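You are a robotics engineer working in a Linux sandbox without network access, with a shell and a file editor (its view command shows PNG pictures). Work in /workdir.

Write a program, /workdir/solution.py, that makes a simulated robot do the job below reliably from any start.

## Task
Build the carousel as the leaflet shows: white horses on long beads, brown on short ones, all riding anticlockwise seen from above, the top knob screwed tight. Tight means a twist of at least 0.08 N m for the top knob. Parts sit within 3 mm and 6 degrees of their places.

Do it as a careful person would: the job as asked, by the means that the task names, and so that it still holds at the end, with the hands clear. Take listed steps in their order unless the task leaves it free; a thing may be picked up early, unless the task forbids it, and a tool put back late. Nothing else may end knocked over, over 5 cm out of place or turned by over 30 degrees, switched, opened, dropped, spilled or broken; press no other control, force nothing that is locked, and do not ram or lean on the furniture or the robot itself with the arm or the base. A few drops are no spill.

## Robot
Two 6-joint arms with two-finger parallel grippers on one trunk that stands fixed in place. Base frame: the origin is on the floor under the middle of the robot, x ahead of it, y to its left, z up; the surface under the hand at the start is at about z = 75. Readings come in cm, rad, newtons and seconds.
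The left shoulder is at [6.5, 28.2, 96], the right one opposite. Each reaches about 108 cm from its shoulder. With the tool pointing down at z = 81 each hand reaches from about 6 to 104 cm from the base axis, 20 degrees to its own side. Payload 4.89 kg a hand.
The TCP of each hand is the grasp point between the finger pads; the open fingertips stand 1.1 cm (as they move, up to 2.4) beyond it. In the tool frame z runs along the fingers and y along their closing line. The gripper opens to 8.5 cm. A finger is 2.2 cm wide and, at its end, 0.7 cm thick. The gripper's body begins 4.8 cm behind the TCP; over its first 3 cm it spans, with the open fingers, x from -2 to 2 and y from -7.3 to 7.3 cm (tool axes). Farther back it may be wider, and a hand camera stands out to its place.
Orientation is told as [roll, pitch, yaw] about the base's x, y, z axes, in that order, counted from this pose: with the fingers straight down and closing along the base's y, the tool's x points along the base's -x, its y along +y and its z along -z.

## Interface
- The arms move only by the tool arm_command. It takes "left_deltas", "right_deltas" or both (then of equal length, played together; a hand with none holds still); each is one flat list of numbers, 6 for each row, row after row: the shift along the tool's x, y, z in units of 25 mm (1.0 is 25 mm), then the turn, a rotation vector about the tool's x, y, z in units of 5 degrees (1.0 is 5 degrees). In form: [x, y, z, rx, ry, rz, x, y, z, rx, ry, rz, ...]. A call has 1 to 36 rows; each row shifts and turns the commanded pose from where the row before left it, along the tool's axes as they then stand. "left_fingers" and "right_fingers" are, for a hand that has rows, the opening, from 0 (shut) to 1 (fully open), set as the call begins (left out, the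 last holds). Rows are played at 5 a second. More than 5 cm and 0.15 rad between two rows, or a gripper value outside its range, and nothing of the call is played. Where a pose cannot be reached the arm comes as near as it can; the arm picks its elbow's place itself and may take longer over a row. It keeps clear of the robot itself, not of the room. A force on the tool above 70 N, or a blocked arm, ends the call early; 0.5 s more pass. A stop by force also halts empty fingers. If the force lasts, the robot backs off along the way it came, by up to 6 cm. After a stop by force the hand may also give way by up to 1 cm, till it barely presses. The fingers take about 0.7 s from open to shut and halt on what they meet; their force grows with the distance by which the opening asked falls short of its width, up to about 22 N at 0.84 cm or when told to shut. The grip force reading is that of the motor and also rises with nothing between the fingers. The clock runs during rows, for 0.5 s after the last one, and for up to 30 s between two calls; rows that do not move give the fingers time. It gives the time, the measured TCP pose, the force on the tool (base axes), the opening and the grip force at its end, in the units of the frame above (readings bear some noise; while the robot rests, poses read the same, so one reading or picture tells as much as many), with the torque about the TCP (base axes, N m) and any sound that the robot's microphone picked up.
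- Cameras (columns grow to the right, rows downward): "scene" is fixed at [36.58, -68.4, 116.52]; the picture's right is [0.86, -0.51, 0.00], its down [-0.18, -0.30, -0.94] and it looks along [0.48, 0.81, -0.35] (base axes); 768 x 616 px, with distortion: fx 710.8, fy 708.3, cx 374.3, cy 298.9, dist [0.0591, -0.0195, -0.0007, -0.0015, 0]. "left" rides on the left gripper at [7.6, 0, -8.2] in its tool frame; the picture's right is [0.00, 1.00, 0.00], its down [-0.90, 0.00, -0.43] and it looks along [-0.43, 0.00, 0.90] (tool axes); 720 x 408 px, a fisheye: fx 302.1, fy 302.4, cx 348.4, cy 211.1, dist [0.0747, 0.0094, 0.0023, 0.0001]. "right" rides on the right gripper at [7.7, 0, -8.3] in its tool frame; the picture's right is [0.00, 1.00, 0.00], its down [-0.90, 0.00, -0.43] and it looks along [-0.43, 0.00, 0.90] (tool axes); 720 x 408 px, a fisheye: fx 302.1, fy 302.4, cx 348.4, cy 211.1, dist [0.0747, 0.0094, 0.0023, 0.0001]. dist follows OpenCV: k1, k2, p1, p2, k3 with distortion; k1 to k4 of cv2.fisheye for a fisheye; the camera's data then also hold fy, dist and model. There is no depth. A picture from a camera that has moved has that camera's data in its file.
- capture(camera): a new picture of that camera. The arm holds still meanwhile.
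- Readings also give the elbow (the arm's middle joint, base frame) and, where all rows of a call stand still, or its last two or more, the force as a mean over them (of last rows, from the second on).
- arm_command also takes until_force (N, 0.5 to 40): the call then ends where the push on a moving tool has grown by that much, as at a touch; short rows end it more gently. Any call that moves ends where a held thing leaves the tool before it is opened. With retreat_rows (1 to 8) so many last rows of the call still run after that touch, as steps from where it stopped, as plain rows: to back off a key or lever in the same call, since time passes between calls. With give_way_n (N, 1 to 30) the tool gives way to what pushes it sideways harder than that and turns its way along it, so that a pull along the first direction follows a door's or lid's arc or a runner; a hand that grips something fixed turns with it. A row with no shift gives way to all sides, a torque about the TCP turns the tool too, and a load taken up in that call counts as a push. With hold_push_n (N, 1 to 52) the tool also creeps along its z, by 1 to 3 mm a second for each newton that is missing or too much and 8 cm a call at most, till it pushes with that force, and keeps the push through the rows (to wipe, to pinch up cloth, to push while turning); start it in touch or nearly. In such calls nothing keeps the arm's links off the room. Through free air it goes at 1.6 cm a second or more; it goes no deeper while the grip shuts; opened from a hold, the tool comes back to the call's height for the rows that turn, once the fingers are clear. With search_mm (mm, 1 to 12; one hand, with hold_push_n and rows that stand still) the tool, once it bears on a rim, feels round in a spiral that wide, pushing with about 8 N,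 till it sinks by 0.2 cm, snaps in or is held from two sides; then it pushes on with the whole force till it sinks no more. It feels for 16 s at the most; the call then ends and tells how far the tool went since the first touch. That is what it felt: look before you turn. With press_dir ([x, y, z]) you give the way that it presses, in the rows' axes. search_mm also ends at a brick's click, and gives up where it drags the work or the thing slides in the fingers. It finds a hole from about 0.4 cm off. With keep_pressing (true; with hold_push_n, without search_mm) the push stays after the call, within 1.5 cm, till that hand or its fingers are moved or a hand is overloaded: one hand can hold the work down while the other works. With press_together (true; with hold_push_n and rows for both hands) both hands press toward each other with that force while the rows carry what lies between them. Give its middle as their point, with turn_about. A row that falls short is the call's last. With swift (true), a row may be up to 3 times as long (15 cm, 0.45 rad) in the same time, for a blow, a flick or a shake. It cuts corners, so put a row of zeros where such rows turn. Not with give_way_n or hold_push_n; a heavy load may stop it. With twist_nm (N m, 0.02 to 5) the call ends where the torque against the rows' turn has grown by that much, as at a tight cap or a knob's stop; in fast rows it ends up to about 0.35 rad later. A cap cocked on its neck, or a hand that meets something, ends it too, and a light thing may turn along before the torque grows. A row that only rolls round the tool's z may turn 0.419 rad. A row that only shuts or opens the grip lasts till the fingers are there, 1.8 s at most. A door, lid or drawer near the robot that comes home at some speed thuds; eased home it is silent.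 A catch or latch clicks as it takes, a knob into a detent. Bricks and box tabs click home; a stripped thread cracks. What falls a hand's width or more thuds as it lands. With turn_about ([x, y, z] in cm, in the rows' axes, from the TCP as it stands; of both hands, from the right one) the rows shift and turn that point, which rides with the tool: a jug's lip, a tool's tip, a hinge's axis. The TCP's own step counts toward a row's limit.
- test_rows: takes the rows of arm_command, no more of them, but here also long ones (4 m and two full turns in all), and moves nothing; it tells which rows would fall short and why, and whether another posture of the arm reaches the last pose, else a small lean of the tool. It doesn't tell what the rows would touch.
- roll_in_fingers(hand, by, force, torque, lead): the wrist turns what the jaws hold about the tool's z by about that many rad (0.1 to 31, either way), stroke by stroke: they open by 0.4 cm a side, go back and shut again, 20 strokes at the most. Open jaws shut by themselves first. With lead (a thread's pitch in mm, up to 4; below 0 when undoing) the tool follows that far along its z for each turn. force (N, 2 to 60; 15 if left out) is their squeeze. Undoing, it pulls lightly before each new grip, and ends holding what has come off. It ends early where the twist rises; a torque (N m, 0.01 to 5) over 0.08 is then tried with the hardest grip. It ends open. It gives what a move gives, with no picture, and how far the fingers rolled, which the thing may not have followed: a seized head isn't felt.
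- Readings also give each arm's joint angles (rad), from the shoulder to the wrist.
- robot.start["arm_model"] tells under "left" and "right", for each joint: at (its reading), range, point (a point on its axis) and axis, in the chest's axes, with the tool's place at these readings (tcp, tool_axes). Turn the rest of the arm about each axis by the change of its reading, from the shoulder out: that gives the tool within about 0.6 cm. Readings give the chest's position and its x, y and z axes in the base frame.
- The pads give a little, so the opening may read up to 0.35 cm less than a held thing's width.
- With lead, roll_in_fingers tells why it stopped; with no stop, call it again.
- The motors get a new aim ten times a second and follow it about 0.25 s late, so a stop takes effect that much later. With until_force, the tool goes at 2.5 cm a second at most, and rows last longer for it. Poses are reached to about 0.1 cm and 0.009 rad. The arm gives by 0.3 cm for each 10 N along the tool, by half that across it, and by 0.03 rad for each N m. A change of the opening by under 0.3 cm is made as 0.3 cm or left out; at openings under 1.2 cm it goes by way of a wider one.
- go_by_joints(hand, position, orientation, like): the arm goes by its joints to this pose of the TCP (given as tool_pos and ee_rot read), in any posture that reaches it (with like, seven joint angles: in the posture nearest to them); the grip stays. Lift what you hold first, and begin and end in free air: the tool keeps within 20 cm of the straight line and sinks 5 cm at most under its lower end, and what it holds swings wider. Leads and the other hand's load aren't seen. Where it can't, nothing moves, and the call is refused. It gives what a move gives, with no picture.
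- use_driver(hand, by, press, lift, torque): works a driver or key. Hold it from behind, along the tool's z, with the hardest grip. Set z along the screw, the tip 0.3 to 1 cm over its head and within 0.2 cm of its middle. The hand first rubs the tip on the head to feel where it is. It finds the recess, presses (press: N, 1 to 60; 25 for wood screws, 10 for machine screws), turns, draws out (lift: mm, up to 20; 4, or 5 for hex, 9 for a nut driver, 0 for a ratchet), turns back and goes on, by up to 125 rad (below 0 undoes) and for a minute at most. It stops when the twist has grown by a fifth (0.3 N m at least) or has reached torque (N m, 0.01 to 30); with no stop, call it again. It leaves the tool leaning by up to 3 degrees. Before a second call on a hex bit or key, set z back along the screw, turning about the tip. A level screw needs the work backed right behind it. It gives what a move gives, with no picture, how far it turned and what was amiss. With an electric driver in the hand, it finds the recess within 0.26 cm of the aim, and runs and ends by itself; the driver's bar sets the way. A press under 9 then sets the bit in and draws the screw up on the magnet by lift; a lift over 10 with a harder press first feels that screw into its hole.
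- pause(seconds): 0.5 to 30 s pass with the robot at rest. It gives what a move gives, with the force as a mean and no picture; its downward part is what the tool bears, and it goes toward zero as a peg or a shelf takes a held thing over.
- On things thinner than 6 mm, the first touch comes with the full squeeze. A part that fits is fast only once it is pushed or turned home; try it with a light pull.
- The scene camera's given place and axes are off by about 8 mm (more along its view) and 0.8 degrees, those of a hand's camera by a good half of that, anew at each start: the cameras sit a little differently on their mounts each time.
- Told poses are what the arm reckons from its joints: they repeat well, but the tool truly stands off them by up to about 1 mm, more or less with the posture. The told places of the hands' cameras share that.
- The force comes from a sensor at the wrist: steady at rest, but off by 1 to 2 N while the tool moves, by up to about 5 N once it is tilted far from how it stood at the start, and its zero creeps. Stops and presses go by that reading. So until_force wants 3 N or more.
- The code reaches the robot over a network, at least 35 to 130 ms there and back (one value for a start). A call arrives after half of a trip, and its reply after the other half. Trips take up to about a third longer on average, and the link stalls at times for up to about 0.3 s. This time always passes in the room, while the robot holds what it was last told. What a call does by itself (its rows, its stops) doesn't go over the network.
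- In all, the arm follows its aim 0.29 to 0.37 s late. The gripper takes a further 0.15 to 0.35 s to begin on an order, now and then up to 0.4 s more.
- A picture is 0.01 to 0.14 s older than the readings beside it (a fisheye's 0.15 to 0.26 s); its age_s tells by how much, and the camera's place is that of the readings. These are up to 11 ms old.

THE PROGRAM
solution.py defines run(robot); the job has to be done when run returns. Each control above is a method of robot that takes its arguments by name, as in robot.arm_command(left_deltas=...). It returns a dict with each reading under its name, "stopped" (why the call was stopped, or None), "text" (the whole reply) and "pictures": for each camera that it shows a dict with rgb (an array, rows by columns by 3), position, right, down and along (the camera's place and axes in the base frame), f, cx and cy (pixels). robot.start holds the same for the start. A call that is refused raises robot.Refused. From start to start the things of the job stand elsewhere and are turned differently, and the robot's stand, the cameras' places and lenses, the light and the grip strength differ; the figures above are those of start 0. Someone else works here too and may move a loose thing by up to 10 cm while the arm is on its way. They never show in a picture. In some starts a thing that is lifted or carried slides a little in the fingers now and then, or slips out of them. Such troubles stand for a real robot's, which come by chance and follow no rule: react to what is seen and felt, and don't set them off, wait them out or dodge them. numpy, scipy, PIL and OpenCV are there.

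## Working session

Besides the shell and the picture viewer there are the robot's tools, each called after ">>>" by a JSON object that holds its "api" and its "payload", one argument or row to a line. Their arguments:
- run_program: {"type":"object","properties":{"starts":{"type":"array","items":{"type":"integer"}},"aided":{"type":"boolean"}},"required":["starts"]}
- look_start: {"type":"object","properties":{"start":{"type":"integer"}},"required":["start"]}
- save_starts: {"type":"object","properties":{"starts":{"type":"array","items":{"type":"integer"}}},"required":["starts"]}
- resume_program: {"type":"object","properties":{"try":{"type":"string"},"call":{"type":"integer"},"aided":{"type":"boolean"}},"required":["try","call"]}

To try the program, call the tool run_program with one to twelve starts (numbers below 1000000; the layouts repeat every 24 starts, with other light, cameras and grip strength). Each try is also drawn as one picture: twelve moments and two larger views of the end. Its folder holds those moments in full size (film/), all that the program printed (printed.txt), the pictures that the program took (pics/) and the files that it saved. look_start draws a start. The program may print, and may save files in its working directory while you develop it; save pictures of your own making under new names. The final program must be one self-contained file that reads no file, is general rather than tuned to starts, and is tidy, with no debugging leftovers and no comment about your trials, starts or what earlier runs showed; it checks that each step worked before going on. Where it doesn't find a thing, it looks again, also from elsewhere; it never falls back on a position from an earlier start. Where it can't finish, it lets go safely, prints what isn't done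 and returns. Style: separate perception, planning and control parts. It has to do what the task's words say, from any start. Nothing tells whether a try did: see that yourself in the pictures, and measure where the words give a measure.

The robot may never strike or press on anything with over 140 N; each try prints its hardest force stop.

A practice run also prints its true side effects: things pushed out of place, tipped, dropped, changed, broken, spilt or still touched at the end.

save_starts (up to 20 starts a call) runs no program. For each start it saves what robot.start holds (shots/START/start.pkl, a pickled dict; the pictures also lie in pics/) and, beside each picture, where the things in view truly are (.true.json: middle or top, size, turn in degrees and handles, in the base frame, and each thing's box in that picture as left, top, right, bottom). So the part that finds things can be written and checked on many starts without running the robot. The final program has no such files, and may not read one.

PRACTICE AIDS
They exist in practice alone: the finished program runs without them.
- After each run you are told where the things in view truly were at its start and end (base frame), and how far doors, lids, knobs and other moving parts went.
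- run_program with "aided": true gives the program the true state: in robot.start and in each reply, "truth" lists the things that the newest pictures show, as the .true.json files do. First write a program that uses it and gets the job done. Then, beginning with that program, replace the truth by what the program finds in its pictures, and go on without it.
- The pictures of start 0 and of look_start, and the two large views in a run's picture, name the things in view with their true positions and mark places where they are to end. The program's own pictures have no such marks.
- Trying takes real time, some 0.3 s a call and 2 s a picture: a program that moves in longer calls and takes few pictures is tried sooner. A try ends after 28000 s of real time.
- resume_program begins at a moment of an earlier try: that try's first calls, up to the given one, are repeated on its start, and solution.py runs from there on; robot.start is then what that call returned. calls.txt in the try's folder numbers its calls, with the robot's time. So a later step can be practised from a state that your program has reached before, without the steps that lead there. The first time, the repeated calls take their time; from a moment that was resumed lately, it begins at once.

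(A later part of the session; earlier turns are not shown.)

```bash
cd /workdir; ls runs; grep -h -E "begin|end" runs/*/printed.txt; cat runs/004*/printed.txt | cut -c1-190
```

```text
003_start0
004_start0
004_start11
004_start14
004_start20
004_start22
004_start7
begin 12:53:33
end 12:55:20
begin 12:51:37
end 12:53:34
begin 12:51:37
end 12:53:50
begin 12:53:27
end 12:55:22
begin 12:51:41
end 12:53:41
begin 12:51:39
end 12:53:39
begin 12:53:33
[68, 22, 106] l t 1.8 [67.98, 21.98, 106.01] [0.003, 0.002, -0.173] F [0.1, 0.4, 1.3] [-0.07, 0.02, 0.0] w 8.51 0.1 None 4.7s
[68, -22, 106] r t 1.8 [68.0, -22.07, 106.04] [-0.002, -0.001, 0.174] F [0.0, 0.3, 0.1] [-0.04, -0.01, -0.01] w 8.51 0.0 None 4.7s
(array([ 0.106,  0.361,  1.352,  1.711,  1.574, -0.067]), np.float64(17.935680883424972)) [0.106, 0.36, 0.0, 1.353, 1.712, 1.574, -0.066]
[84, 24, 102] l t 3.4 [83.94, 24.03, 102.04] [-0.005, -0.38, -0.264] F [0.1, 0.2, 1.7] [-0.01, 0.09, -0.03] w 8.51 0.1 None 3.9s
[84, -24, 102] r t 3.4 [83.91, -23.95, 102.06] [0.0, -0.379, 0.258] F [0.6, 1.0, 0.2] [-0.14, 0.04, -0.04] w 8.51 0.0 None 3.9s
(array([ 0.03 ,  0.566,  1.289,  2.224,  1.48 , -0.218]), np.float64(16.349358446442295)) [0.03, 0.565, 0.0, 1.288, 2.225, 1.48, -0.216]
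[88, 14, 104] l t 4.8 [88.09, 13.94, 103.88] [-0.22, -0.442, 0.143] F [0.4, 0.9, 1.5] [-0.1, 0.13, -0.08] w 8.51 0.1 None 3.3s
[88, -14, 104] r t 4.8 [88.03, -13.93, 103.89] [0.224, -0.438, -0.132] F [1.9, 0.6, -0.8] [-0.09, 0.14, 0.01] w 8.51 0.2 None 3.3s
(array([0.149, 0.688, 1.095, 2.266, 1.482, 0.264]), np.float64(11.928304945156654)) [0.148, 0.688, 0.0, 1.096, 2.265, 1.482, 0.265]
[80, 26, 102] l t 7.1 [80.09, 26.08, 102.01] [0.136, -0.117, -0.882] F [1.1, 0.0, 1.4] [-0.01, 0.17, -0.01] w 8.51 0.0 None 6.5s
[80, -26, 102] r t 7.1 [79.95, -26.04, 102.02] [-0.136, -0.115, 0.88] F [0.2, 0.0, 0.8] [-0.02, 0.03, -0.03] w 8.51 0.1 None 6.5s
(array([ 0.035,  0.548,  1.235,  1.962,  1.574, -0.839]), np.float64(15.06440014703766)) [0.035, 0.548, 0.0, 1.236, 1.962, 1.574, -0.84]
[74, 24, 100] l t 9.3 [73.92, 23.99, 100.06] [-0.003, 0.005, -1.75] F [0.6, -0.7, 0.7] [0.12, 0.09, -0.01] w 8.51 0.0 None 4.8s
[74, -24, 100] r t 9.3 [74.01, -23.99, 100.02] [0.0, 0.0, 1.742] F [-0.1, 0.1, 0.5] [-0.01, -0.01, -0.01] w 8.51 0.1 None 4.8s
(array([ 0.069,  0.513,  1.283,  1.793,  1.576, -1.681]), np.float64(16.215412999003505)) [0.07, 0.513, 0.0, 1.283, 1.792, 1.578, -1.681]
[70, 22, 104] l t 11.6 [70.03, 22.01, 103.98] [-0.001, 0.0, -2.789] F [1.0, -0.2, -0.1] [0.03, 0.15, -0.01] w 8.51 0.0 None 5.1s
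[70, -22, 104] r t 11.6 [69.99, -21.99, 103.99] [0.005, 0.004, 2.794] F [-0.2, 0.7, -0.4] [-0.1, -0.04, -0.01] w 8.51 0.1 None 5.1s
(array([ 0.102,  0.415,  1.328,  1.743,  1.572, -2.687]), np.float64(17.334815593820096)) [0.101, 0.415, 0.0, 1.328, 1.742, 1.573, -2.686]
[82, 20, 102] l t 13.3 [81.99, 20.04, 101.99] [0.354, 0.389, -2.725] F [0.3, 1.6, 1.1] [-0.2, 0.1, -0.14] w 8.51 0.0 None 3.9s
[82, -20, 102] r t 13.3 [82.0, -19.98, 101.97] [-0.357, 0.387, 2.721] F [1.6, 1.4, -1.4] [-0.18, 0.05, -0.07] w 8.51 0.2 None 3.9s
(array([ 0.067,  0.51 ,  1.451,  2.463,  1.429, -2.692]), np.float64(20.535532132446754)) [0.066, 0.51, 0.0, 1.452, 2.464, 1.428, -2.691]
zero l t 14.2 [82.01, 20.0, 102.04] [0.36, 0.393, -2.723] F [0.6, 1.2, 1.7] [-0.12, 0.19, -0.13] w 8.51 0.1 None 2.0s
zero l t 15.1 [82.01, 20.0, 102.04] [0.36, 0.393, -2.723] F [0.4, 1.0, 1.4] [-0.11, 0.15, -0.11] w 8.51 0.1 None 2.2s
zero l t 15.9 [82.01, 20.0, 102.04] [0.36, 0.393, -2.723] F [0.4, 0.7, 1.2] [-0.09, 0.13, -0.09] w 8.51 0.1 None 2.0s
small l t 16.8 [82.01, 20.0, 102.04] [0.36, 0.393, -2.723] F [0.3, 0.9, 1.4] [-0.1, 0.14, -0.1] w 8.51 0.0 None 2.2s
small l t 17.6 [82.04, 19.85, 102.06] [0.36, 0.393, -2.723] F [0.8, 1.2, 1.4] [-0.13, 0.2, -0.12] w 8.51 0.0 None 2.1s
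small l t 18.5 [82.04, 19.85, 102.05] [0.36, 0.393, -2.723] F [0.9, 0.7, 1.6] [-0.07, 0.22, -0.1] w 8.51 0.1 None 1.7s
small l t 19.4 [82.04, 19.85, 102.05] [0.36, 0.393, -2.723] F [1.0, 0.8, 1.5] [-0.09, 0.22, -0.11] w 8.51 0.0 None 3.2s
end 12:55:20
begin 12:51:37
[68, 22, 106] l t 1.6 [68.03, 21.95, 106.01] [0.002, 0.0, -0.176] F [-0.3, 0.0, 0.5] [0.0, -0.06, 0.01] w 8.51 0.0 None 3.9s
[68, -22, 106] r t 1.6 [68.04, -21.95, 106.01] [0.004, -0.001, 0.178] F [-0.1, -0.2, 0.0] [0.03, -0.02, 0.0] w 8.51 0.1 None 3.9s
(array([ 0.106,  0.361,  1.352,  1.713,  1.573, -0.07 ]), np.float64(17.94139975255277)) [0.106, 0.361, 0.0, 1.353, 1.714, 1.573, -0.07]
[84, 24, 102] l t 3.3 [83.95, 24.09, 101.93] [-0.002, -0.381, -0.26] F [-0.6, -0.2, 0.1] [0.0, -0.11, 0.02] w 8.51 0.0 None 4.0s
[84, -24, 102] r t 3.3 [83.99, -24.1, 101.96] [-0.005, -0.379, 0.263] F [-1.5, -0.7, 0.1] [0.07, -0.2, 0.0] w 8.51 0.2 None 4.0s
(array([ 0.031,  0.566,  1.292,  2.229,  1.484, -0.213]), np.float64(16.42386193861836)) [0.031, 0.565, 0.0, 1.292, 2.229, 1.485, -0.213]
[88, 14, 104] l t 4.9 [87.96, 13.89, 104.1] [-0.218, -0.443, 0.138] F [-0.8, 0.4, 0.3] [-0.05, -0.11, 0.0] w 8.51 0.0 None 3.8s
[88, -14, 104] r t 4.9 [87.96, -14.02, 104.11] [0.223, -0.444, -0.14] F [-1.7, -1.1, 0.2] [0.13, -0.23, 0.04] w 8.51 0.0 None 3.8s
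(array([0.15 , 0.684, 1.097, 2.263, 1.482, 0.261]), np.float64(11.953202737046851)) [0.15, 0.682, 0.0, 1.098, 2.265, 1.482, 0.26]
[80, 26, 102] l t 7.3 [80.04, 26.1, 101.98] [0.128, -0.117, -0.878] F [-0.1, -0.9, 0.0] [0.14, -0.03, 0.03] w 8.51 0.1 None 6.5s
[80, -26, 102] r t 7.3 [80.03, -25.97, 102.02] [-0.131, -0.112, 0.881] F [-0.8, -0.3, 0.3] [0.04, -0.08, 0.0] w 8.51 0.1 None 6.5s
(array([ 0.033,  0.549,  1.232,  1.954,  1.569, -0.837]), np.float64(14.991132464071939)) [0.033, 0.548, 0.0, 1.232, 1.953, 1.569, -0.838]
[74, 24, 100] l t 9.7 [74.04, 24.0, 99.96] [0.0, 0.002, -1.751] F [0.3, 0.2, -0.3] [-0.03, 0.05, 0.01] w 8.51 0.1 None 5.7s
[74, -24, 100] r t 9.7 [73.98, -24.03, 99.94] [0.002, 0.0, 1.744] F [0.4, 0.1, -0.1] [0.0, 0.04, 0.01] w 8.51 0.0 None 5.7s
(array([ 0.068,  0.514,  1.284,  1.799,  1.573, -1.683]), np.float64(16.237560641350825)) [0.068, 0.515, 0.0, 1.283, 1.798, 1.573, -1.682]
[70, 22, 104] l t 12.2 [70.01, 21.91, 103.99] [0.002, 0.007, -2.789] F [0.3, -0.3, -0.3] [0.05, 0.05, 0.0] w 8.51 0.0 None 6.5s
[70, -22, 104] r t 12.2 [70.0, -21.97, 103.98] [0.0, 0.005, 2.793] F [0.4, 0.0, -0.4] [0.02, 0.05, 0.0] w 8.51 0.1 None 6.5s
(array([ 0.104,  0.411,  1.336,  1.754,  1.572, -2.686]), np.float64(17.5160989819001)) [0.103, 0.412, 0.0, 1.333, 1.752, 1.573, -2.686]
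[82, 20, 102] l t 13.9 [82.0, 20.12, 101.93] [0.347, 0.385, -2.726] F [-0.4, -0.1, -0.7] [0.0, -0.11, 0.04] w 8.51 0.0 None 4.7s
[82, -20, 102] r t 13.9 [82.04, -20.02, 102.04] [-0.354, 0.388, 2.719] F [-1.4, -1.2, 0.3] [0.13, -0.17, 0.06] w 8.51 0.1 None 4.7s
(array([ 0.067,  0.512,  1.446,  2.453,  1.433, -2.692]), np.float64(20.402161501718133)) [0.068, 0.511, 0.0, 1.447, 2.454, 1.435, -2.691]
zero l t 15.0 [81.99, 20.11, 101.94] [0.347, 0.387, -2.726] F [-0.5, 0.0, -0.3] [0.0, -0.09, 0.03] w 8.51 0.0 None 2.2s
zero l t 15.9 [81.99, 20.11, 101.94] [0.347, 0.387, -2.726] F [-0.8, 0.1, -0.4] [-0.02, -0.13, 0.02] w 8.51 0.1 None 3.0s
zero l t 16.8 [81.99, 20.11, 101.94] [0.347, 0.387, -2.726] F [-0.5, -0.2, -0.1] [0.03, -0.08, 0.03] w 8.51 0.0 None 2.3s
small l t 17.7 [82.03, 20.03, 101.95] [0.347, 0.387, -2.726] F [-0.6, 0.0, -0.4] [-0.02, -0.12, 0.03] w 8.51 0.1 None 2.3s
small l t 18.6 [82.04, 20.03, 101.94] [0.347, 0.387, -2.726] F [-0.3, -0.2, -0.2] [0.01, -0.07, 0.04] w 8.51 0.1 None 2.4s
small l t 19.5 [82.0, 19.95, 102.03] [0.347, 0.387, -2.726] F [-0.3, 0.2, -0.2] [-0.03, -0.07, 0.0] w 8.51 0.0 None 2.4s
small l t 20.4 [82.07, 19.91, 101.99] [0.347, 0.387, -2.726] F [-0.6, -0.2, -0.6] [0.01, -0.13, 0.03] w 8.51 0.1 None 4.1s
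end 12:53:34
begin 12:51:37
[68, 22, 106] l t 2.7 [67.95, 22.07, 106.04] [-0.002, -0.002, -0.178] F [-0.4, 0.2, 0.3] [-0.04, -0.04, -0.03] w 8.52 0.0 None 7.4s
[68, -22, 106] r t 2.7 [67.97, -21.9, 105.98] [-0.002, -0.003, 0.176] F [0.3, 0.2, 0.1] [-0.03, 0.05, 0.02] w 8.52 0.0 None 7.4s
(array([ 0.103,  0.356,  1.358,  1.716,  1.569, -0.075]), np.float64(18.08439494185422)) [0.103, 0.356, 0.0, 1.358, 1.716, 1.569, -0.073]
[84, 24, 102] l t 5.5 [84.03, 23.97, 101.98] [0.003, -0.382, -0.258] F [0.2, -0.5, 1.0] [0.06, 0.08, 0.01] w 8.52 0.1 None 6.8s
[84, -24, 102] r t 5.5 [84.05, -24.19, 101.97] [0.004, -0.382, 0.258] F [-0.1, -0.2, 1.0] [-0.01, 0.06, 0.02] w 8.52 0.0 None 6.8s
(array([ 0.034,  0.568,  1.288,  2.23 ,  1.491, -0.208]), np.float64(16.336151230532764)) [0.035, 0.567, 0.0, 1.288, 2.229, 1.491, -0.208]
[88, 14, 104] l t 7.2 [87.95, 13.95, 104.05] [-0.218, -0.44, 0.138] F [0.4, -0.4, 1.5] [0.03, 0.15, 0.03] w 8.52 0.1 None 4.1s
[88, -14, 104] r t 7.2 [87.94, -13.89, 103.94] [0.218, -0.436, -0.133] F [-0.4, -0.4, 1.3] [0.01, 0.05, 0.03] w 8.52 0.1 None 4.1s
(array([0.149, 0.684, 1.096, 2.26 , 1.481, 0.26 ]), np.float64(11.936671444847917)) [0.148, 0.684, 0.0, 1.096, 2.26, 1.48, 0.26]
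[80, 26, 102] l t 9.8 [80.07, 26.07, 101.97] [0.129, -0.115, -0.886] F [0.5, -0.3, 1.0] [0.03, 0.11, 0.0] w 8.52 0.0 None 6.6s
[80, -26, 102] r t 9.8 [80.03, -26.04, 102.05] [-0.14, -0.113, 0.88] F [0.0, 0.1, 0.2] [-0.03, 0.04, 0.0] w 8.52 0.0 None 6.6s
(array([ 0.034,  0.55 ,  1.23 ,  1.953,  1.57 , -0.845]), np.float64(14.943740868547195)) [0.033, 0.55, 0.0, 1.229, 1.953, 1.571, -0.845]
[74, 24, 100] l t 12.3 [73.93, 23.93, 99.97] [0.002, 0.003, -1.747] F [-0.4, -0.3, 0.1] [0.04, -0.03, -0.04] w 8.52 0.0 None 5.8s
[74, -24, 100] r t 12.3 [73.96, -23.98, 99.95] [0.001, -0.003, 1.748] F [0.3, -0.3, 0.3] [0.05, 0.03, -0.01] w 8.52 0.1 None 5.8s
(array([ 0.069,  0.511,  1.289,  1.803,  1.574, -1.678]), np.float64(16.36573084678804)) [0.07, 0.511, 0.0, 1.29, 1.803, 1.574, -1.677]
[70, 22, 104] l t 15.0 [70.11, 22.0, 104.02] [0.002, 0.002, -2.793] F [-0.3, 0.2, -0.1] [-0.02, -0.02, -0.02] w 8.52 0.1 None 7.4s
[70, -22, 104] r t 15.0 [70.03, -22.01, 104.02] [-0.004, -0.003, 2.79] F [0.4, -0.4, -0.3] [0.05, 0.07, 0.0] w 8.52 0.2 None 7.4s
(array([ 0.101,  0.414,  1.328,  1.745,  1.57 , -2.692]), np.float64(17.33323071414148)) [0.101, 0.415, 0.0, 1.328, 1.745, 1.571, -2.691]
[82, 20, 102] l t 16.8 [81.9, 20.07, 102.0] [0.353, 0.386, -2.721] F [0.3, -0.4, 1.4] [0.04, 0.12, 0.05] w 8.52 0.1 None 4.0s
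[82, -20, 102] r t 16.8 [81.99, -20.0, 102.12] [-0.345, 0.394, 2.728] F [-0.6, -0.4, 1.1] [0.01, 0.0, 0.02] w 8.52 0.0 None 4.0s
(array([ 0.067,  0.508,  1.452,  2.459,  1.431, -2.688]), np.float64(20.559204900703122)) [0.068, 0.508, 0.0, 1.452, 2.459, 1.431, -2.688]
zero l t 18.1 [81.97, 20.04, 101.97] [0.351, 0.391, -2.721] F [0.7, -0.7, 1.5] [0.08, 0.18, 0.05] w 8.52 0.0 None 2.5s
zero l t 19.1 [81.97, 20.04, 101.97] [0.351, 0.391, -2.721] F [0.3, -0.5, 1.1] [0.06, 0.11, 0.04] w 8.52 0.1 None 5.2s
zero l t 20.1 [81.97, 20.04, 101.97] [0.351, 0.391, -2.721] F [0.6, -0.8, 1.4] [0.09, 0.17, 0.05] w 8.52 0.1 None 3.4s
small l t 21.1 [81.97, 20.04, 101.97] [0.351, 0.391, -2.721] F [0.6, -0.6, 1.2] [0.06, 0.16, 0.04] w 8.52 0.0 None 2.6s
small l t 22.1 [82.01, 19.93, 101.98] [0.351, 0.391, -2.721] F [0.5, -0.7, 2.0] [0.09, 0.2, 0.04] w 8.52 0.1 None 3.3s
small l t 23.1 [82.01, 19.94, 101.98] [0.351, 0.391, -2.721] F [0.5, -0.7, 1.8] [0.08, 0.18, 0.04] w 8.52 0.1 None 2.0s
small l t 24.1 [82.01, 19.94, 101.98] [0.351, 0.391, -2.721] F [0.4, -0.9, 1.7] [0.1, 0.17, 0.06] w 8.52 0.0 None 2.1s
end 12:53:50
begin 12:53:27
[68, 22, 106] l t 2.9 [67.96, 22.07, 106.03] [-0.003, -0.002, -0.176] F [-0.3, 0.0, 0.3] [0.0, -0.04, 0.01] w 8.51 0.1 None 7.1s
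[68, -22, 106] r t 2.9 [68.02, -22.03, 106.01] [0.002, 0.002, 0.173] F [0.4, 0.6, 0.2] [-0.09, 0.07, 0.0] w 8.51 0.1 None 7.1s
(array([ 0.103,  0.357,  1.358,  1.716,  1.568, -0.073]), np.float64(18.08409334984347)) [0.103, 0.358, 0.0, 1.356, 1.716, 1.567, -0.073]
[84, 24, 102] l t 5.7 [84.01, 23.97, 101.98] [0.003, -0.381, -0.258] F [1.8, 0.1, 1.5] [0.02, 0.32, -0.03] w 8.51 0.1 None 5.2s
[84, -24, 102] r t 5.7 [83.96, -23.95, 102.06] [-0.005, -0.384, 0.264] F [0.3, 0.4, -0.3] [-0.03, 0.0, -0.03] w 8.51 0.0 None 5.2s
(array([ 0.035,  0.568,  1.288,  2.229,  1.491, -0.208]), np.float64(16.329805410501805)) [0.035, 0.567, 0.0, 1.288, 2.229, 1.491, -0.209]
[88, 14, 104] l t 7.4 [87.92, 13.95, 104.04] [-0.22, -0.438, 0.133] F [1.4, 0.1, 1.4] [0.02, 0.26, -0.02] w 8.51 0.0 None 4.0s
[88, -14, 104] r t 7.4 [87.97, -13.97, 104.03] [0.225, -0.436, -0.141] F [0.6, 0.5, -0.4] [-0.02, 0.01, -0.04] w 8.51 0.0 None 4.0s
(array([0.148, 0.684, 1.096, 2.258, 1.476, 0.255]), np.float64(11.944496910809761)) [0.147, 0.682, 0.0, 1.098, 2.26, 1.475, 0.255]
[80, 26, 102] l t 10.1 [80.03, 26.04, 101.93] [0.134, -0.117, -0.881] F [0.5, 0.2, 1.3] [-0.03, 0.08, 0.0] w 8.51 0.1 None 5.7s
[80, -26, 102] r t 10.1 [80.1, -26.09, 102.02] [-0.132, -0.112, 0.883] F [0.8, 0.8, -0.1] [-0.1, 0.11, -0.02] w 8.51 0.1 None 5.7s
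(array([ 0.035,  0.547,  1.237,  1.962,  1.573, -0.838]), np.float64(15.11007101294716)) [0.035, 0.546, 0.0, 1.237, 1.963, 1.573, -0.84]
[74, 24, 100] l t 12.6 [73.99, 23.99, 99.99] [0.0, 0.001, -1.745] F [0.0, 0.3, 0.3] [-0.03, 0.01, 0.0] w 8.51 0.1 None 5.9s
[74, -24, 100] r t 12.6 [74.06, -23.92, 99.96] [-0.004, 0.007, 1.747] F [0.1, -0.1, 0.4] [0.02, 0.01, 0.0] w 8.51 0.1 None 5.9s
(array([ 0.068,  0.513,  1.285,  1.798,  1.572, -1.677]), np.float64(16.267825235069353)) [0.068, 0.513, 0.0, 1.285, 1.798, 1.573, -1.677]
[70, 22, 104] l t 15.2 [70.02, 21.88, 104.01] [0.002, 0.0, -2.793] F [0.3, 0.2, -0.1] [-0.03, 0.05, 0.01] w 8.51 0.0 None 5.5s
[70, -22, 104] r t 15.2 [70.0, -22.07, 104.01] [-0.003, 0.004, 2.787] F [0.3, 0.0, -0.2] [0.0, 0.03, 0.0] w 8.51 0.2 None 5.5s
(array([ 0.103,  0.414,  1.329,  1.744,  1.569, -2.69 ]), np.float64(17.339492018509816)) [0.103, 0.414, 0.0, 1.328, 1.744, 1.569, -2.69]
[82, 20, 102] l t 17.3 [81.98, 20.16, 101.98] [0.351, 0.391, -2.721] F [1.4, -0.4, 1.9] [0.11, 0.31, 0.0] w 8.51 0.1 None 4.7s
[82, -20, 102] r t 17.3 [81.95, -19.93, 101.95] [-0.351, 0.389, 2.73] F [0.4, 0.4, -0.5] [-0.02, -0.02, -0.03] w 8.51 0.0 None 4.7s
(array([ 0.067,  0.509,  1.452,  2.464,  1.434, -2.689]), np.float64(20.575824970063813)) [0.068, 0.51, 0.0, 1.452, 2.464, 1.435, -2.688]
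zero l t 18.5 [81.96, 20.14, 101.97] [0.351, 0.391, -2.719] F [1.5, -0.3, 2.1] [0.11, 0.33, -0.01] w 8.51 0.0 None 2.3s
zero l t 19.6 [81.96, 20.14, 101.97] [0.351, 0.391, -2.719] F [1.6, -0.4, 2.2] [0.11, 0.35, -0.01] w 8.51 0.1 None 3.5s
zero l t 20.6 [81.96, 20.14, 101.97] [0.351, 0.391, -2.719] F [1.6, -0.6, 2.0] [0.13, 0.35, 0.01] w 8.51 0.1 None 2.1s
small l t 21.6 [82.01, 20.06, 101.95] [0.351, 0.391, -2.719] F [1.3, -0.6, 1.8] [0.14, 0.29, 0.03] w 8.51 0.0 None 2.3s
small l t 22.6 [82.01, 20.06, 101.95] [0.351, 0.391, -2.719] F [1.4, -0.6, 1.9] [0.13, 0.31, 0.02] w 8.51 0.1 None 1.8s
small l t 23.6 [82.07, 19.97, 102.06] [0.351, 0.391, -2.721] F [1.4, 0.1, 1.9] [0.04, 0.31, -0.04] w 8.51 0.0 None 1.8s
small l t 24.6 [82.02, 19.9, 102.06] [0.351, 0.391, -2.719] F [2.0, 0.1, 1.4] [0.05, 0.36, -0.05] w 8.51 0.0 None 3.7s
end 12:55:22
begin 12:51:41
[68, 22, 106] l t 1.5 [68.03, 22.01, 106.0] [-0.001, 0.003, -0.173] F [-0.6, 0.4, 0.2] [-0.09, -0.1, -0.01] w 8.52 0.1 None 4.7s
[68, -22, 106] r t 1.5 [68.01, -22.02, 106.0] [-0.002, 0.0, 0.174] F [0.4, 0.0, -0.4] [0.01, 0.06, 0.01] w 8.52 0.0 None 4.7s
(array([ 0.104,  0.362,  1.35 ,  1.709,  1.57 , -0.069]), np.float64(17.892060970211624)) [0.105, 0.363, 0.0, 1.349, 1.707, 1.569, -0.07]
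[84, 24, 102] l t 3.4 [83.99, 24.06, 102.04] [0.002, -0.384, -0.262] F [-0.4, 0.7, -0.9] [-0.13, -0.1, -0.01] w 8.52 0.1 None 4.6s
[84, -24, 102] r t 3.4 [83.98, -23.94, 102.0] [0.002, -0.384, 0.262] F [0.8, -0.9, 0.6] [0.09, 0.11, 0.09] w 8.52 0.1 None 4.6s
(array([ 0.032,  0.566,  1.291,  2.232,  1.487, -0.214]), np.float64(16.416341599071714)) [0.031, 0.565, 0.0, 1.292, 2.232, 1.487, -0.213]
[88, 14, 104] l t 4.9 [87.95, 13.98, 104.02] [-0.224, -0.442, 0.138] F [-0.5, -0.1, -1.0] [-0.04, -0.11, 0.02] w 8.52 0.0 None 3.7s
[88, -14, 104] r t 4.9 [88.06, -13.98, 104.02] [0.22, -0.436, -0.138] F [1.3, -1.4, 0.6] [0.15, 0.18, 0.15] w 8.52 0.1 None 3.7s
(array([0.147, 0.682, 1.101, 2.267, 1.475, 0.258]), np.float64(12.055079568152877)) [0.147, 0.682, 0.0, 1.1, 2.265, 1.475, 0.258]
[80, 26, 102] l t 7.3 [80.02, 25.96, 102.04] [0.133, -0.115, -0.881] F [0.5, 0.2, -0.1] [-0.02, 0.05, 0.0] w 8.52 0.0 None 7.7s
[80, -26, 102] r t 7.3 [79.94, -26.06, 101.96] [-0.14, -0.117, 0.885] F [0.3, -0.8, -0.7] [0.1, 0.0, 0.05] w 8.52 0.1 None 7.7s
(array([ 0.037,  0.548,  1.232,  1.956,  1.574, -0.837]), np.float64(14.99928723004534)) [0.037, 0.548, 0.0, 1.232, 1.955, 1.574, -0.838]
[74, 24, 100] l t 9.6 [74.04, 24.03, 99.99] [-0.003, 0.007, -1.747] F [0.2, 0.0, 0.3] [0.0, 0.03, -0.01] w 8.52 0.0 None 5.8s
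[74, -24, 100] r t 9.6 [74.03, -23.97, 99.99] [0.003, 0.0, 1.747] F [1.1, 0.3, 0.1] [-0.03, 0.2, 0.01] w 8.52 0.0 None 5.8s
(array([ 0.069,  0.516,  1.28 ,  1.794,  1.578, -1.678]), np.float64(16.14541614968472)) [0.07, 0.517, 0.0, 1.279, 1.792, 1.578, -1.677]
[70, 22, 104] l t 12.1 [69.96, 22.07, 104.04] [0.005, -0.003, -2.794] F [-0.2, 0.3, 0.0] [-0.03, -0.02, -0.01] w 8.52 0.0 None 7.3s
[70, -22, 104] r t 12.1 [70.04, -22.01, 104.08] [0.0, -0.002, 2.788] F [0.2, 0.0, -0.4] [0.01, 0.03, 0.01] w 8.52 0.0 None 7.3s
(array([ 0.099,  0.412,  1.331,  1.742,  1.565, -2.695]), np.float64(17.40572336039976)) [0.099, 0.412, 0.0, 1.33, 1.742, 1.566, -2.695]
[82, 20, 102] l t 13.7 [81.99, 19.95, 101.99] [0.353, 0.391, -2.723] F [-0.3, -0.2, -0.6] [0.0, -0.09, 0.03] w 8.52 0.0 None 5.3s
[82, -20, 102] r t 13.7 [81.93, -19.93, 102.02] [-0.352, 0.391, 2.721] F [2.3, -1.2, 0.3] [0.11, 0.27, 0.18] w 8.52 0.1 None 5.3s
(array([ 0.069,  0.51 ,  1.451,  2.465,  1.433, -2.689]), np.float64(20.535307254531645)) [0.07, 0.51, 0.0, 1.45, 2.464, 1.433, -2.69]
zero l t 14.8 [82.02, 20.01, 102.0] [0.356, 0.393, -2.723] F [-1.1, 0.5, -0.9] [-0.09, -0.19, 0.0] w 8.52 0.0 None 2.8s
zero l t 15.7 [82.02, 20.01, 102.0] [0.356, 0.393, -2.723] F [-1.0, 0.4, -1.0] [-0.1, -0.19, 0.01] w 8.52 0.0 None 2.2s
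zero l t 16.7 [82.02, 20.01, 102.0] [0.356, 0.393, -2.723] F [-1.1, 0.6, -1.1] [-0.12, -0.22, 0.0] w 8.52 0.1 None 2.6s
small l t 17.6 [82.08, 19.91, 101.97] [0.356, 0.393, -2.723] F [-1.4, 0.5, -0.8] [-0.11, -0.23, 0.02] w 8.52 0.0 None 2.5s
small l t 18.5 [82.08, 19.92, 101.97] [0.356, 0.393, -2.723] F [-1.0, 0.4, -0.6] [-0.09, -0.17, 0.01] w 8.52 0.1 None 4.1s
small l t 19.4 [82.07, 19.79, 101.98] [0.356, 0.393, -2.723] F [-0.9, 0.2, -1.0] [-0.06, -0.18, 0.02] w 8.52 0.1 None 2.3s
small l t 20.4 [82.07, 19.81, 101.98] [0.356, 0.393, -2.723] F [-0.9, 0.2, -1.2] [-0.06, -0.19, 0.03] w 8.52 0.1 None 2.6s
end 12:53:41
begin 12:51:39
[68, 22, 106] l t 1.5 [67.95, 22.05, 106.01] [0.0, -0.001, -0.175] F [-0.2, 0.4, 0.1] [-0.04, -0.02, 0.0] w 8.5 0.0 None 3.5s
[68, -22, 106] r t 1.5 [68.05, -21.96, 106.02] [0.0, 0.0, 0.176] F [-0.9, -0.1, 0.1] [0.02, -0.14, 0.02] w 8.5 0.1 None 3.5s
(array([ 0.104,  0.357,  1.357,  1.716,  1.571, -0.071]), np.float64(18.064450429689458)) [0.105, 0.358, 0.0, 1.358, 1.716, 1.571, -0.07]
[84, 24, 102] l t 3.1 [84.02, 24.0, 102.02] [0.003, -0.381, -0.26] F [1.1, 0.8, 1.0] [-0.08, 0.18, -0.07] w 8.5 0.0 None 4.8s
[84, -24, 102] r t 3.1 [83.92, -24.03, 102.03] [0.002, -0.382, 0.257] F [-0.8, -0.1, 0.1] [0.02, -0.13, 0.04] w 8.5 0.1 None 4.8s
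(array([ 0.034,  0.568,  1.287,  2.228,  1.49 , -0.21 ]), np.float64(16.311217836309027)) [0.033, 0.569, 0.0, 1.286, 2.227, 1.491, -0.211]
[88, 14, 104] l t 4.6 [87.95, 13.96, 103.92] [-0.222, -0.438, 0.135] F [1.6, 0.9, 0.6] [-0.1, 0.22, -0.08] w 8.5 0.0 None 3.8s
[88, -14, 104] r t 4.6 [87.99, -13.99, 104.01] [0.22, -0.44, -0.138] F [-0.5, 0.0, -0.8] [0.05, -0.17, 0.02] w 8.5 0.2 None 3.8s
(array([0.147, 0.685, 1.098, 2.261, 1.474, 0.256]), np.float64(11.982502144960364)) [0.147, 0.684, 0.0, 1.098, 2.262, 1.475, 0.257]
[80, 26, 102] l t 7.3 [80.01, 26.04, 102.04] [0.136, -0.115, -0.883] F [0.4, 0.1, 0.8] [0.01, 0.07, 0.01] w 8.5 0.0 None 5.9s
[80, -26, 102] r t 7.3 [80.03, -26.05, 102.03] [-0.133, -0.114, 0.885] F [-0.4, -0.2, 0.3] [0.04, -0.05, 0.03] w 8.5 0.1 None 5.9s
(array([ 0.036,  0.546,  1.236,  1.96 ,  1.575, -0.84 ]), np.float64(15.075942439766905)) [0.037, 0.546, 0.0, 1.236, 1.962, 1.576, -0.84]
[74, 24, 100] l t 9.5 [74.04, 23.95, 99.98] [0.002, -0.002, -1.747] F [0.1, 0.3, 0.3] [-0.01, 0.0, 0.01] w 8.5 0.0 None 5.4s
[74, -24, 100] r t 9.5 [74.0, -23.98, 99.91] [0.0, 0.004, 1.745] F [0.2, 0.0, 0.7] [0.01, 0.01, 0.03] w 8.5 0.1 None 5.4s
(array([ 0.067,  0.513,  1.286,  1.801,  1.569, -1.68 ]), np.float64(16.27537359515142)) [0.068, 0.513, 0.0, 1.285, 1.801, 1.569, -1.681]
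[70, 22, 104] l t 12.0 [70.05, 21.93, 104.03] [-0.002, 0.003, -2.794] F [0.0, 0.5, -0.1] [-0.05, 0.0, -0.02] w 8.5 0.1 None 7.2s
[70, -22, 104] r t 12.0 [70.03, -22.01, 104.0] [-0.002, 0.002, 2.792] F [0.5, -0.2, -0.2] [0.03, 0.06, 0.02] w 8.5 0.0 None 7.2s
(array([ 0.104,  0.414,  1.328,  1.744,  1.574, -2.69 ]), np.float64(17.321314065845712)) [0.103, 0.414, 0.0, 1.328, 1.744, 1.573, -2.69]
[82, 20, 102] l t 13.9 [81.9, 20.14, 101.9] [0.351, 0.387, -2.717] F [1.5, 0.6, 0.7] [-0.06, 0.22, -0.06] w 8.5 0.1 None 5.5s
[82, -20, 102] r t 13.9 [82.0, -20.03, 102.01] [-0.353, 0.393, 2.721] F [-1.0, 0.6, -0.2] [-0.05, -0.18, -0.01] w 8.5 0.0 None 5.5s
(array([ 0.068,  0.509,  1.454,  2.462,  1.435, -2.684]), np.float64(20.606222632315884)) [0.068, 0.51, 0.0, 1.454, 2.463, 1.435, -2.686]
zero l t 14.9 [81.93, 20.15, 101.96] [0.354, 0.389, -2.718] F [1.6, 0.4, 0.8] [-0.01, 0.23, -0.05] w 8.5 0.1 None 2.4s
zero l t 15.8 [81.93, 20.15, 101.96] [0.354, 0.389, -2.718] F [1.8, 0.7, 0.7] [-0.05, 0.25, -0.08] w 8.5 0.1 None 2.8s
zero l t 16.7 [81.93, 20.15, 101.96] [0.354, 0.389, -2.718] F [1.7, 0.7, 0.8] [-0.04, 0.25, -0.08] w 8.5 0.1 None 2.0s
small l t 17.6 [82.01, 20.08, 101.98] [0.354, 0.389, -2.718] F [1.4, 0.2, 1.3] [0.03, 0.26, -0.03] w 8.5 0.1 None 2.5s
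small l t 18.4 [82.01, 20.09, 101.99] [0.354, 0.389, -2.718] F [1.7, 0.5, 1.0] [-0.01, 0.28, -0.07] w 8.5 0.1 None 2.6s
small l t 19.3 [81.99, 19.99, 101.99] [0.354, 0.389, -2.718] F [1.4, 0.8, 0.9] [-0.08, 0.23, -0.07] w 8.5 0.2 None 2.8s
small l t 20.2 [82.07, 19.94, 101.98] [0.354, 0.389, -2.718] F [2.0, 0.9, 0.5] [-0.09, 0.28, -0.09] w 8.5 0.0 None 4.7s
end 12:53:39
```

```bash
cd /workdir; cat > dev/c0.py <<'E'
import pickle,numpy as np,cv2
from scipy.spatial.transform import Rotation as Rot
np.set_printoptions(precision=4,suppress=True,linewidth=170)
for i in range(7):
    p=pickle.load(open(f'runs/004_start0/L{i}.pkl','rb')); t=p['tool']['left']
    R=Rot.from_euler('xyz',t[1]).as_matrix()@np.diag([-1,1,-1])
    print(R.T@(p['position']-t[0]),R.T@p['along'],R.T@p['right'],round(p['dt'],1))
ims=[pickle.load(open(f'runs/004_start{s}/{n}.pkl','rb'))['rgb'][:,:,::-1] for s,h in((22,'L'),(11,'R')) for n in [h+str(i) for i in (0,1,2,3,5,6)]]
cv2.imwrite('v/a.png',cv2.resize(np.vstack([np.hstack(ims[i:i+3]) for i in (0,3,6,9)]),None,fx=.85,fy=.85,interpolation=cv2.INTER_AREA))
E
python3 dev/c0.py
```

```text
[ 7.554  -0.0036 -8.125 ] [-0.4303 -0.0001  0.9026] [0.0011 0.9999 0.0007] 4.8
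[ 7.5679 -0.0056 -8.0838] [-0.4303  0.0005  0.9027] [0.0016 1.     0.0002] 5.9
[ 7.613  -0.0392 -8.1721] [-0.4288  0.0007  0.9035] [ 0.0016  1.0001 -0.    ] 3.6
[ 7.5809  0.0345 -8.1406] [-0.4301 -0.0004  0.9028] [0.0016 1.     0.0012] 5.2
[ 7.6123  0.0877 -8.1923] [-0.4298 -0.0015  0.903 ] [0.0011 1.     0.0021] 3.4
[ 7.7181  0.0401 -8.16  ] [-0.4312  0.0003  0.9022] [0.0014 1.     0.0004] 4.1
[ 7.6863  0.0375 -8.1262] [-0.4302  0.0016  0.9028] [ 0.0017  1.     -0.001 ] 5.9
```

View /workdir/v/a.png

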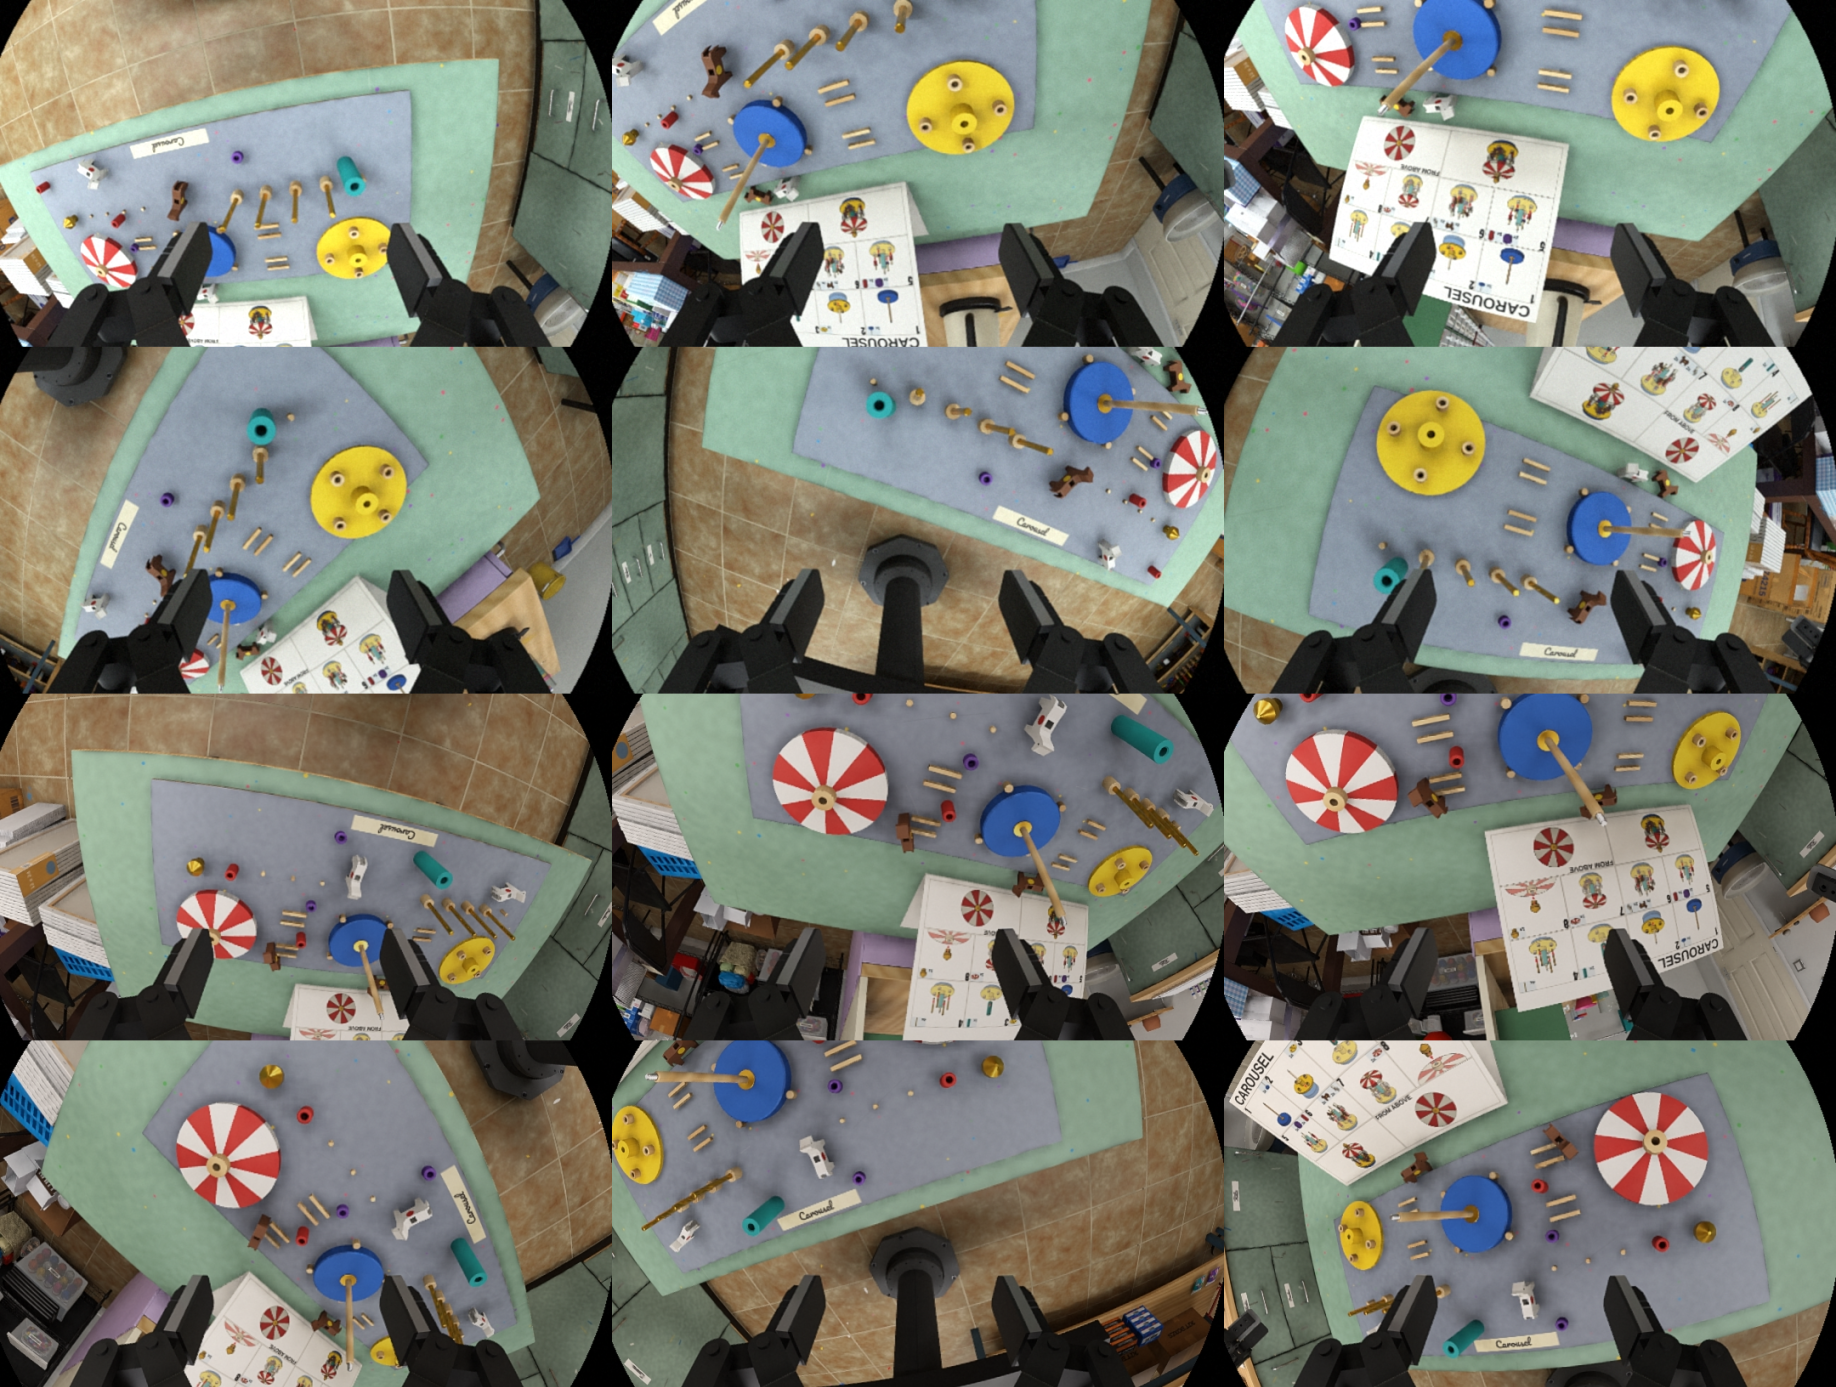

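```bash
cd /workdir; cat > dev/c0.py <<'E'
import pickle,numpy as np,cv2
from scipy.spatial.transform import Rotation as Rot
np.set_printoptions(precision=2,suppress=True,linewidth=170)
a=np.arcsin(.43)
M=np.array([[0,-np.cos(a),-np.sin(a)],[1,0,0],[0,-np.sin(a),np.cos(a)]])
for s in (0,7,11,14):
 for h in ('left','right'):
  A=[];b=[];
  for i in range(7):
    p=pickle.load(open(f'runs/004_start{s}/{h[0].upper()}{i}.pkl','rb')); t=p['tool'][h]
    R=np.c_[p['right'],p['down'],p['along']]@M.T
    A.append(np.c_[R,np.eye(3)]); b.append(p['position']-t[0])
  A=np.vstack(A);b=np.hstack(b); x=np.linalg.lstsq(np.r_[A,np.c_[np.zeros((3,3)),.1*np.eye(3)]],np.r_[b,0,0,0])[0]
  print(s,h,x,'res',(A@x-b).reshape(-1,3).std(0), (b-A[:,:3]@[7.7,0,-8.25]).reshape(-1,3)[[0,1,2,5,6]].ravel())
E
python3 dev/c0.py
```

```text
0 left [ 7.64  0.01 -8.19  0.07 -0.03 -0.03] res [0.02 0.01 0.02] [ 0.15 -0.03 -0.12  0.18 -0.04 -0.1   0.11 -0.03 -0.04  0.02 -0.04 -0.08  0.06 -0.08 -0.09]
0 right [ 7.67 -0.   -8.3  -0.05 -0.05  0.04] res [0.02 0.02 0.05] [-0.03  0.    0.08 -0.01 -0.08 -0.01 -0.06 -0.07  0.13 -0.08 -0.06  0.11 -0.11 -0.04  0.11]
7 left [ 7.69 -0.02 -8.25  0.08  0.06 -0.  ] res [0.02 0.01 0.05] [ 0.14  0.05 -0.02  0.09  0.05 -0.1   0.09  0.05  0.02  0.05  0.08  0.02  0.07  0.07  0.08]
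7 right [ 7.67 -0.01 -8.29  0.04 -0.07  0.05] res [0.02 0.02 0.03] [ 0.06 -0.09  0.05  0.09 -0.07  0.06  0.03 -0.07  0.09  0.02 -0.04  0.11 -0.02 -0.07  0.09]
11 left [ 7.69 -0.   -8.31  0.1   0.04 -0.05] res [0.02 0.01 0.02] [ 0.14  0.04 -0.02  0.06  0.02  0.04  0.1   0.06  0.02  0.08  0.04 -0.    0.07  0.04  0.01]
11 right [ 7.67 -0.02 -8.28  0.01 -0.07  0.08] res [0.01 0.01 0.02] [ 0.06 -0.08  0.1   0.04 -0.1   0.12  0.02 -0.08  0.16 -0.01 -0.05  0.12 -0.04 -0.04  0.11]
14 left [ 7.69 -0.01 -8.27  0.09 -0.   -0.01] res [0.01 0.01 0.02] [ 0.1  -0.02  0.03  0.08  0.02  0.02  0.08 -0.02 -0.01  0.06 -0.01  0.03  0.09  0.01 -0.04]
14 right [ 7.68  0.01 -8.34  0.   -0.06  0.01] res [0.01 0.03 0.04] [ 0.   -0.04  0.12 -0.02 -0.03  0.12 -0.03 -0.05  0.15 -0.01 -0.06  0.13 -0.06 -0.06 -0.  ]
```

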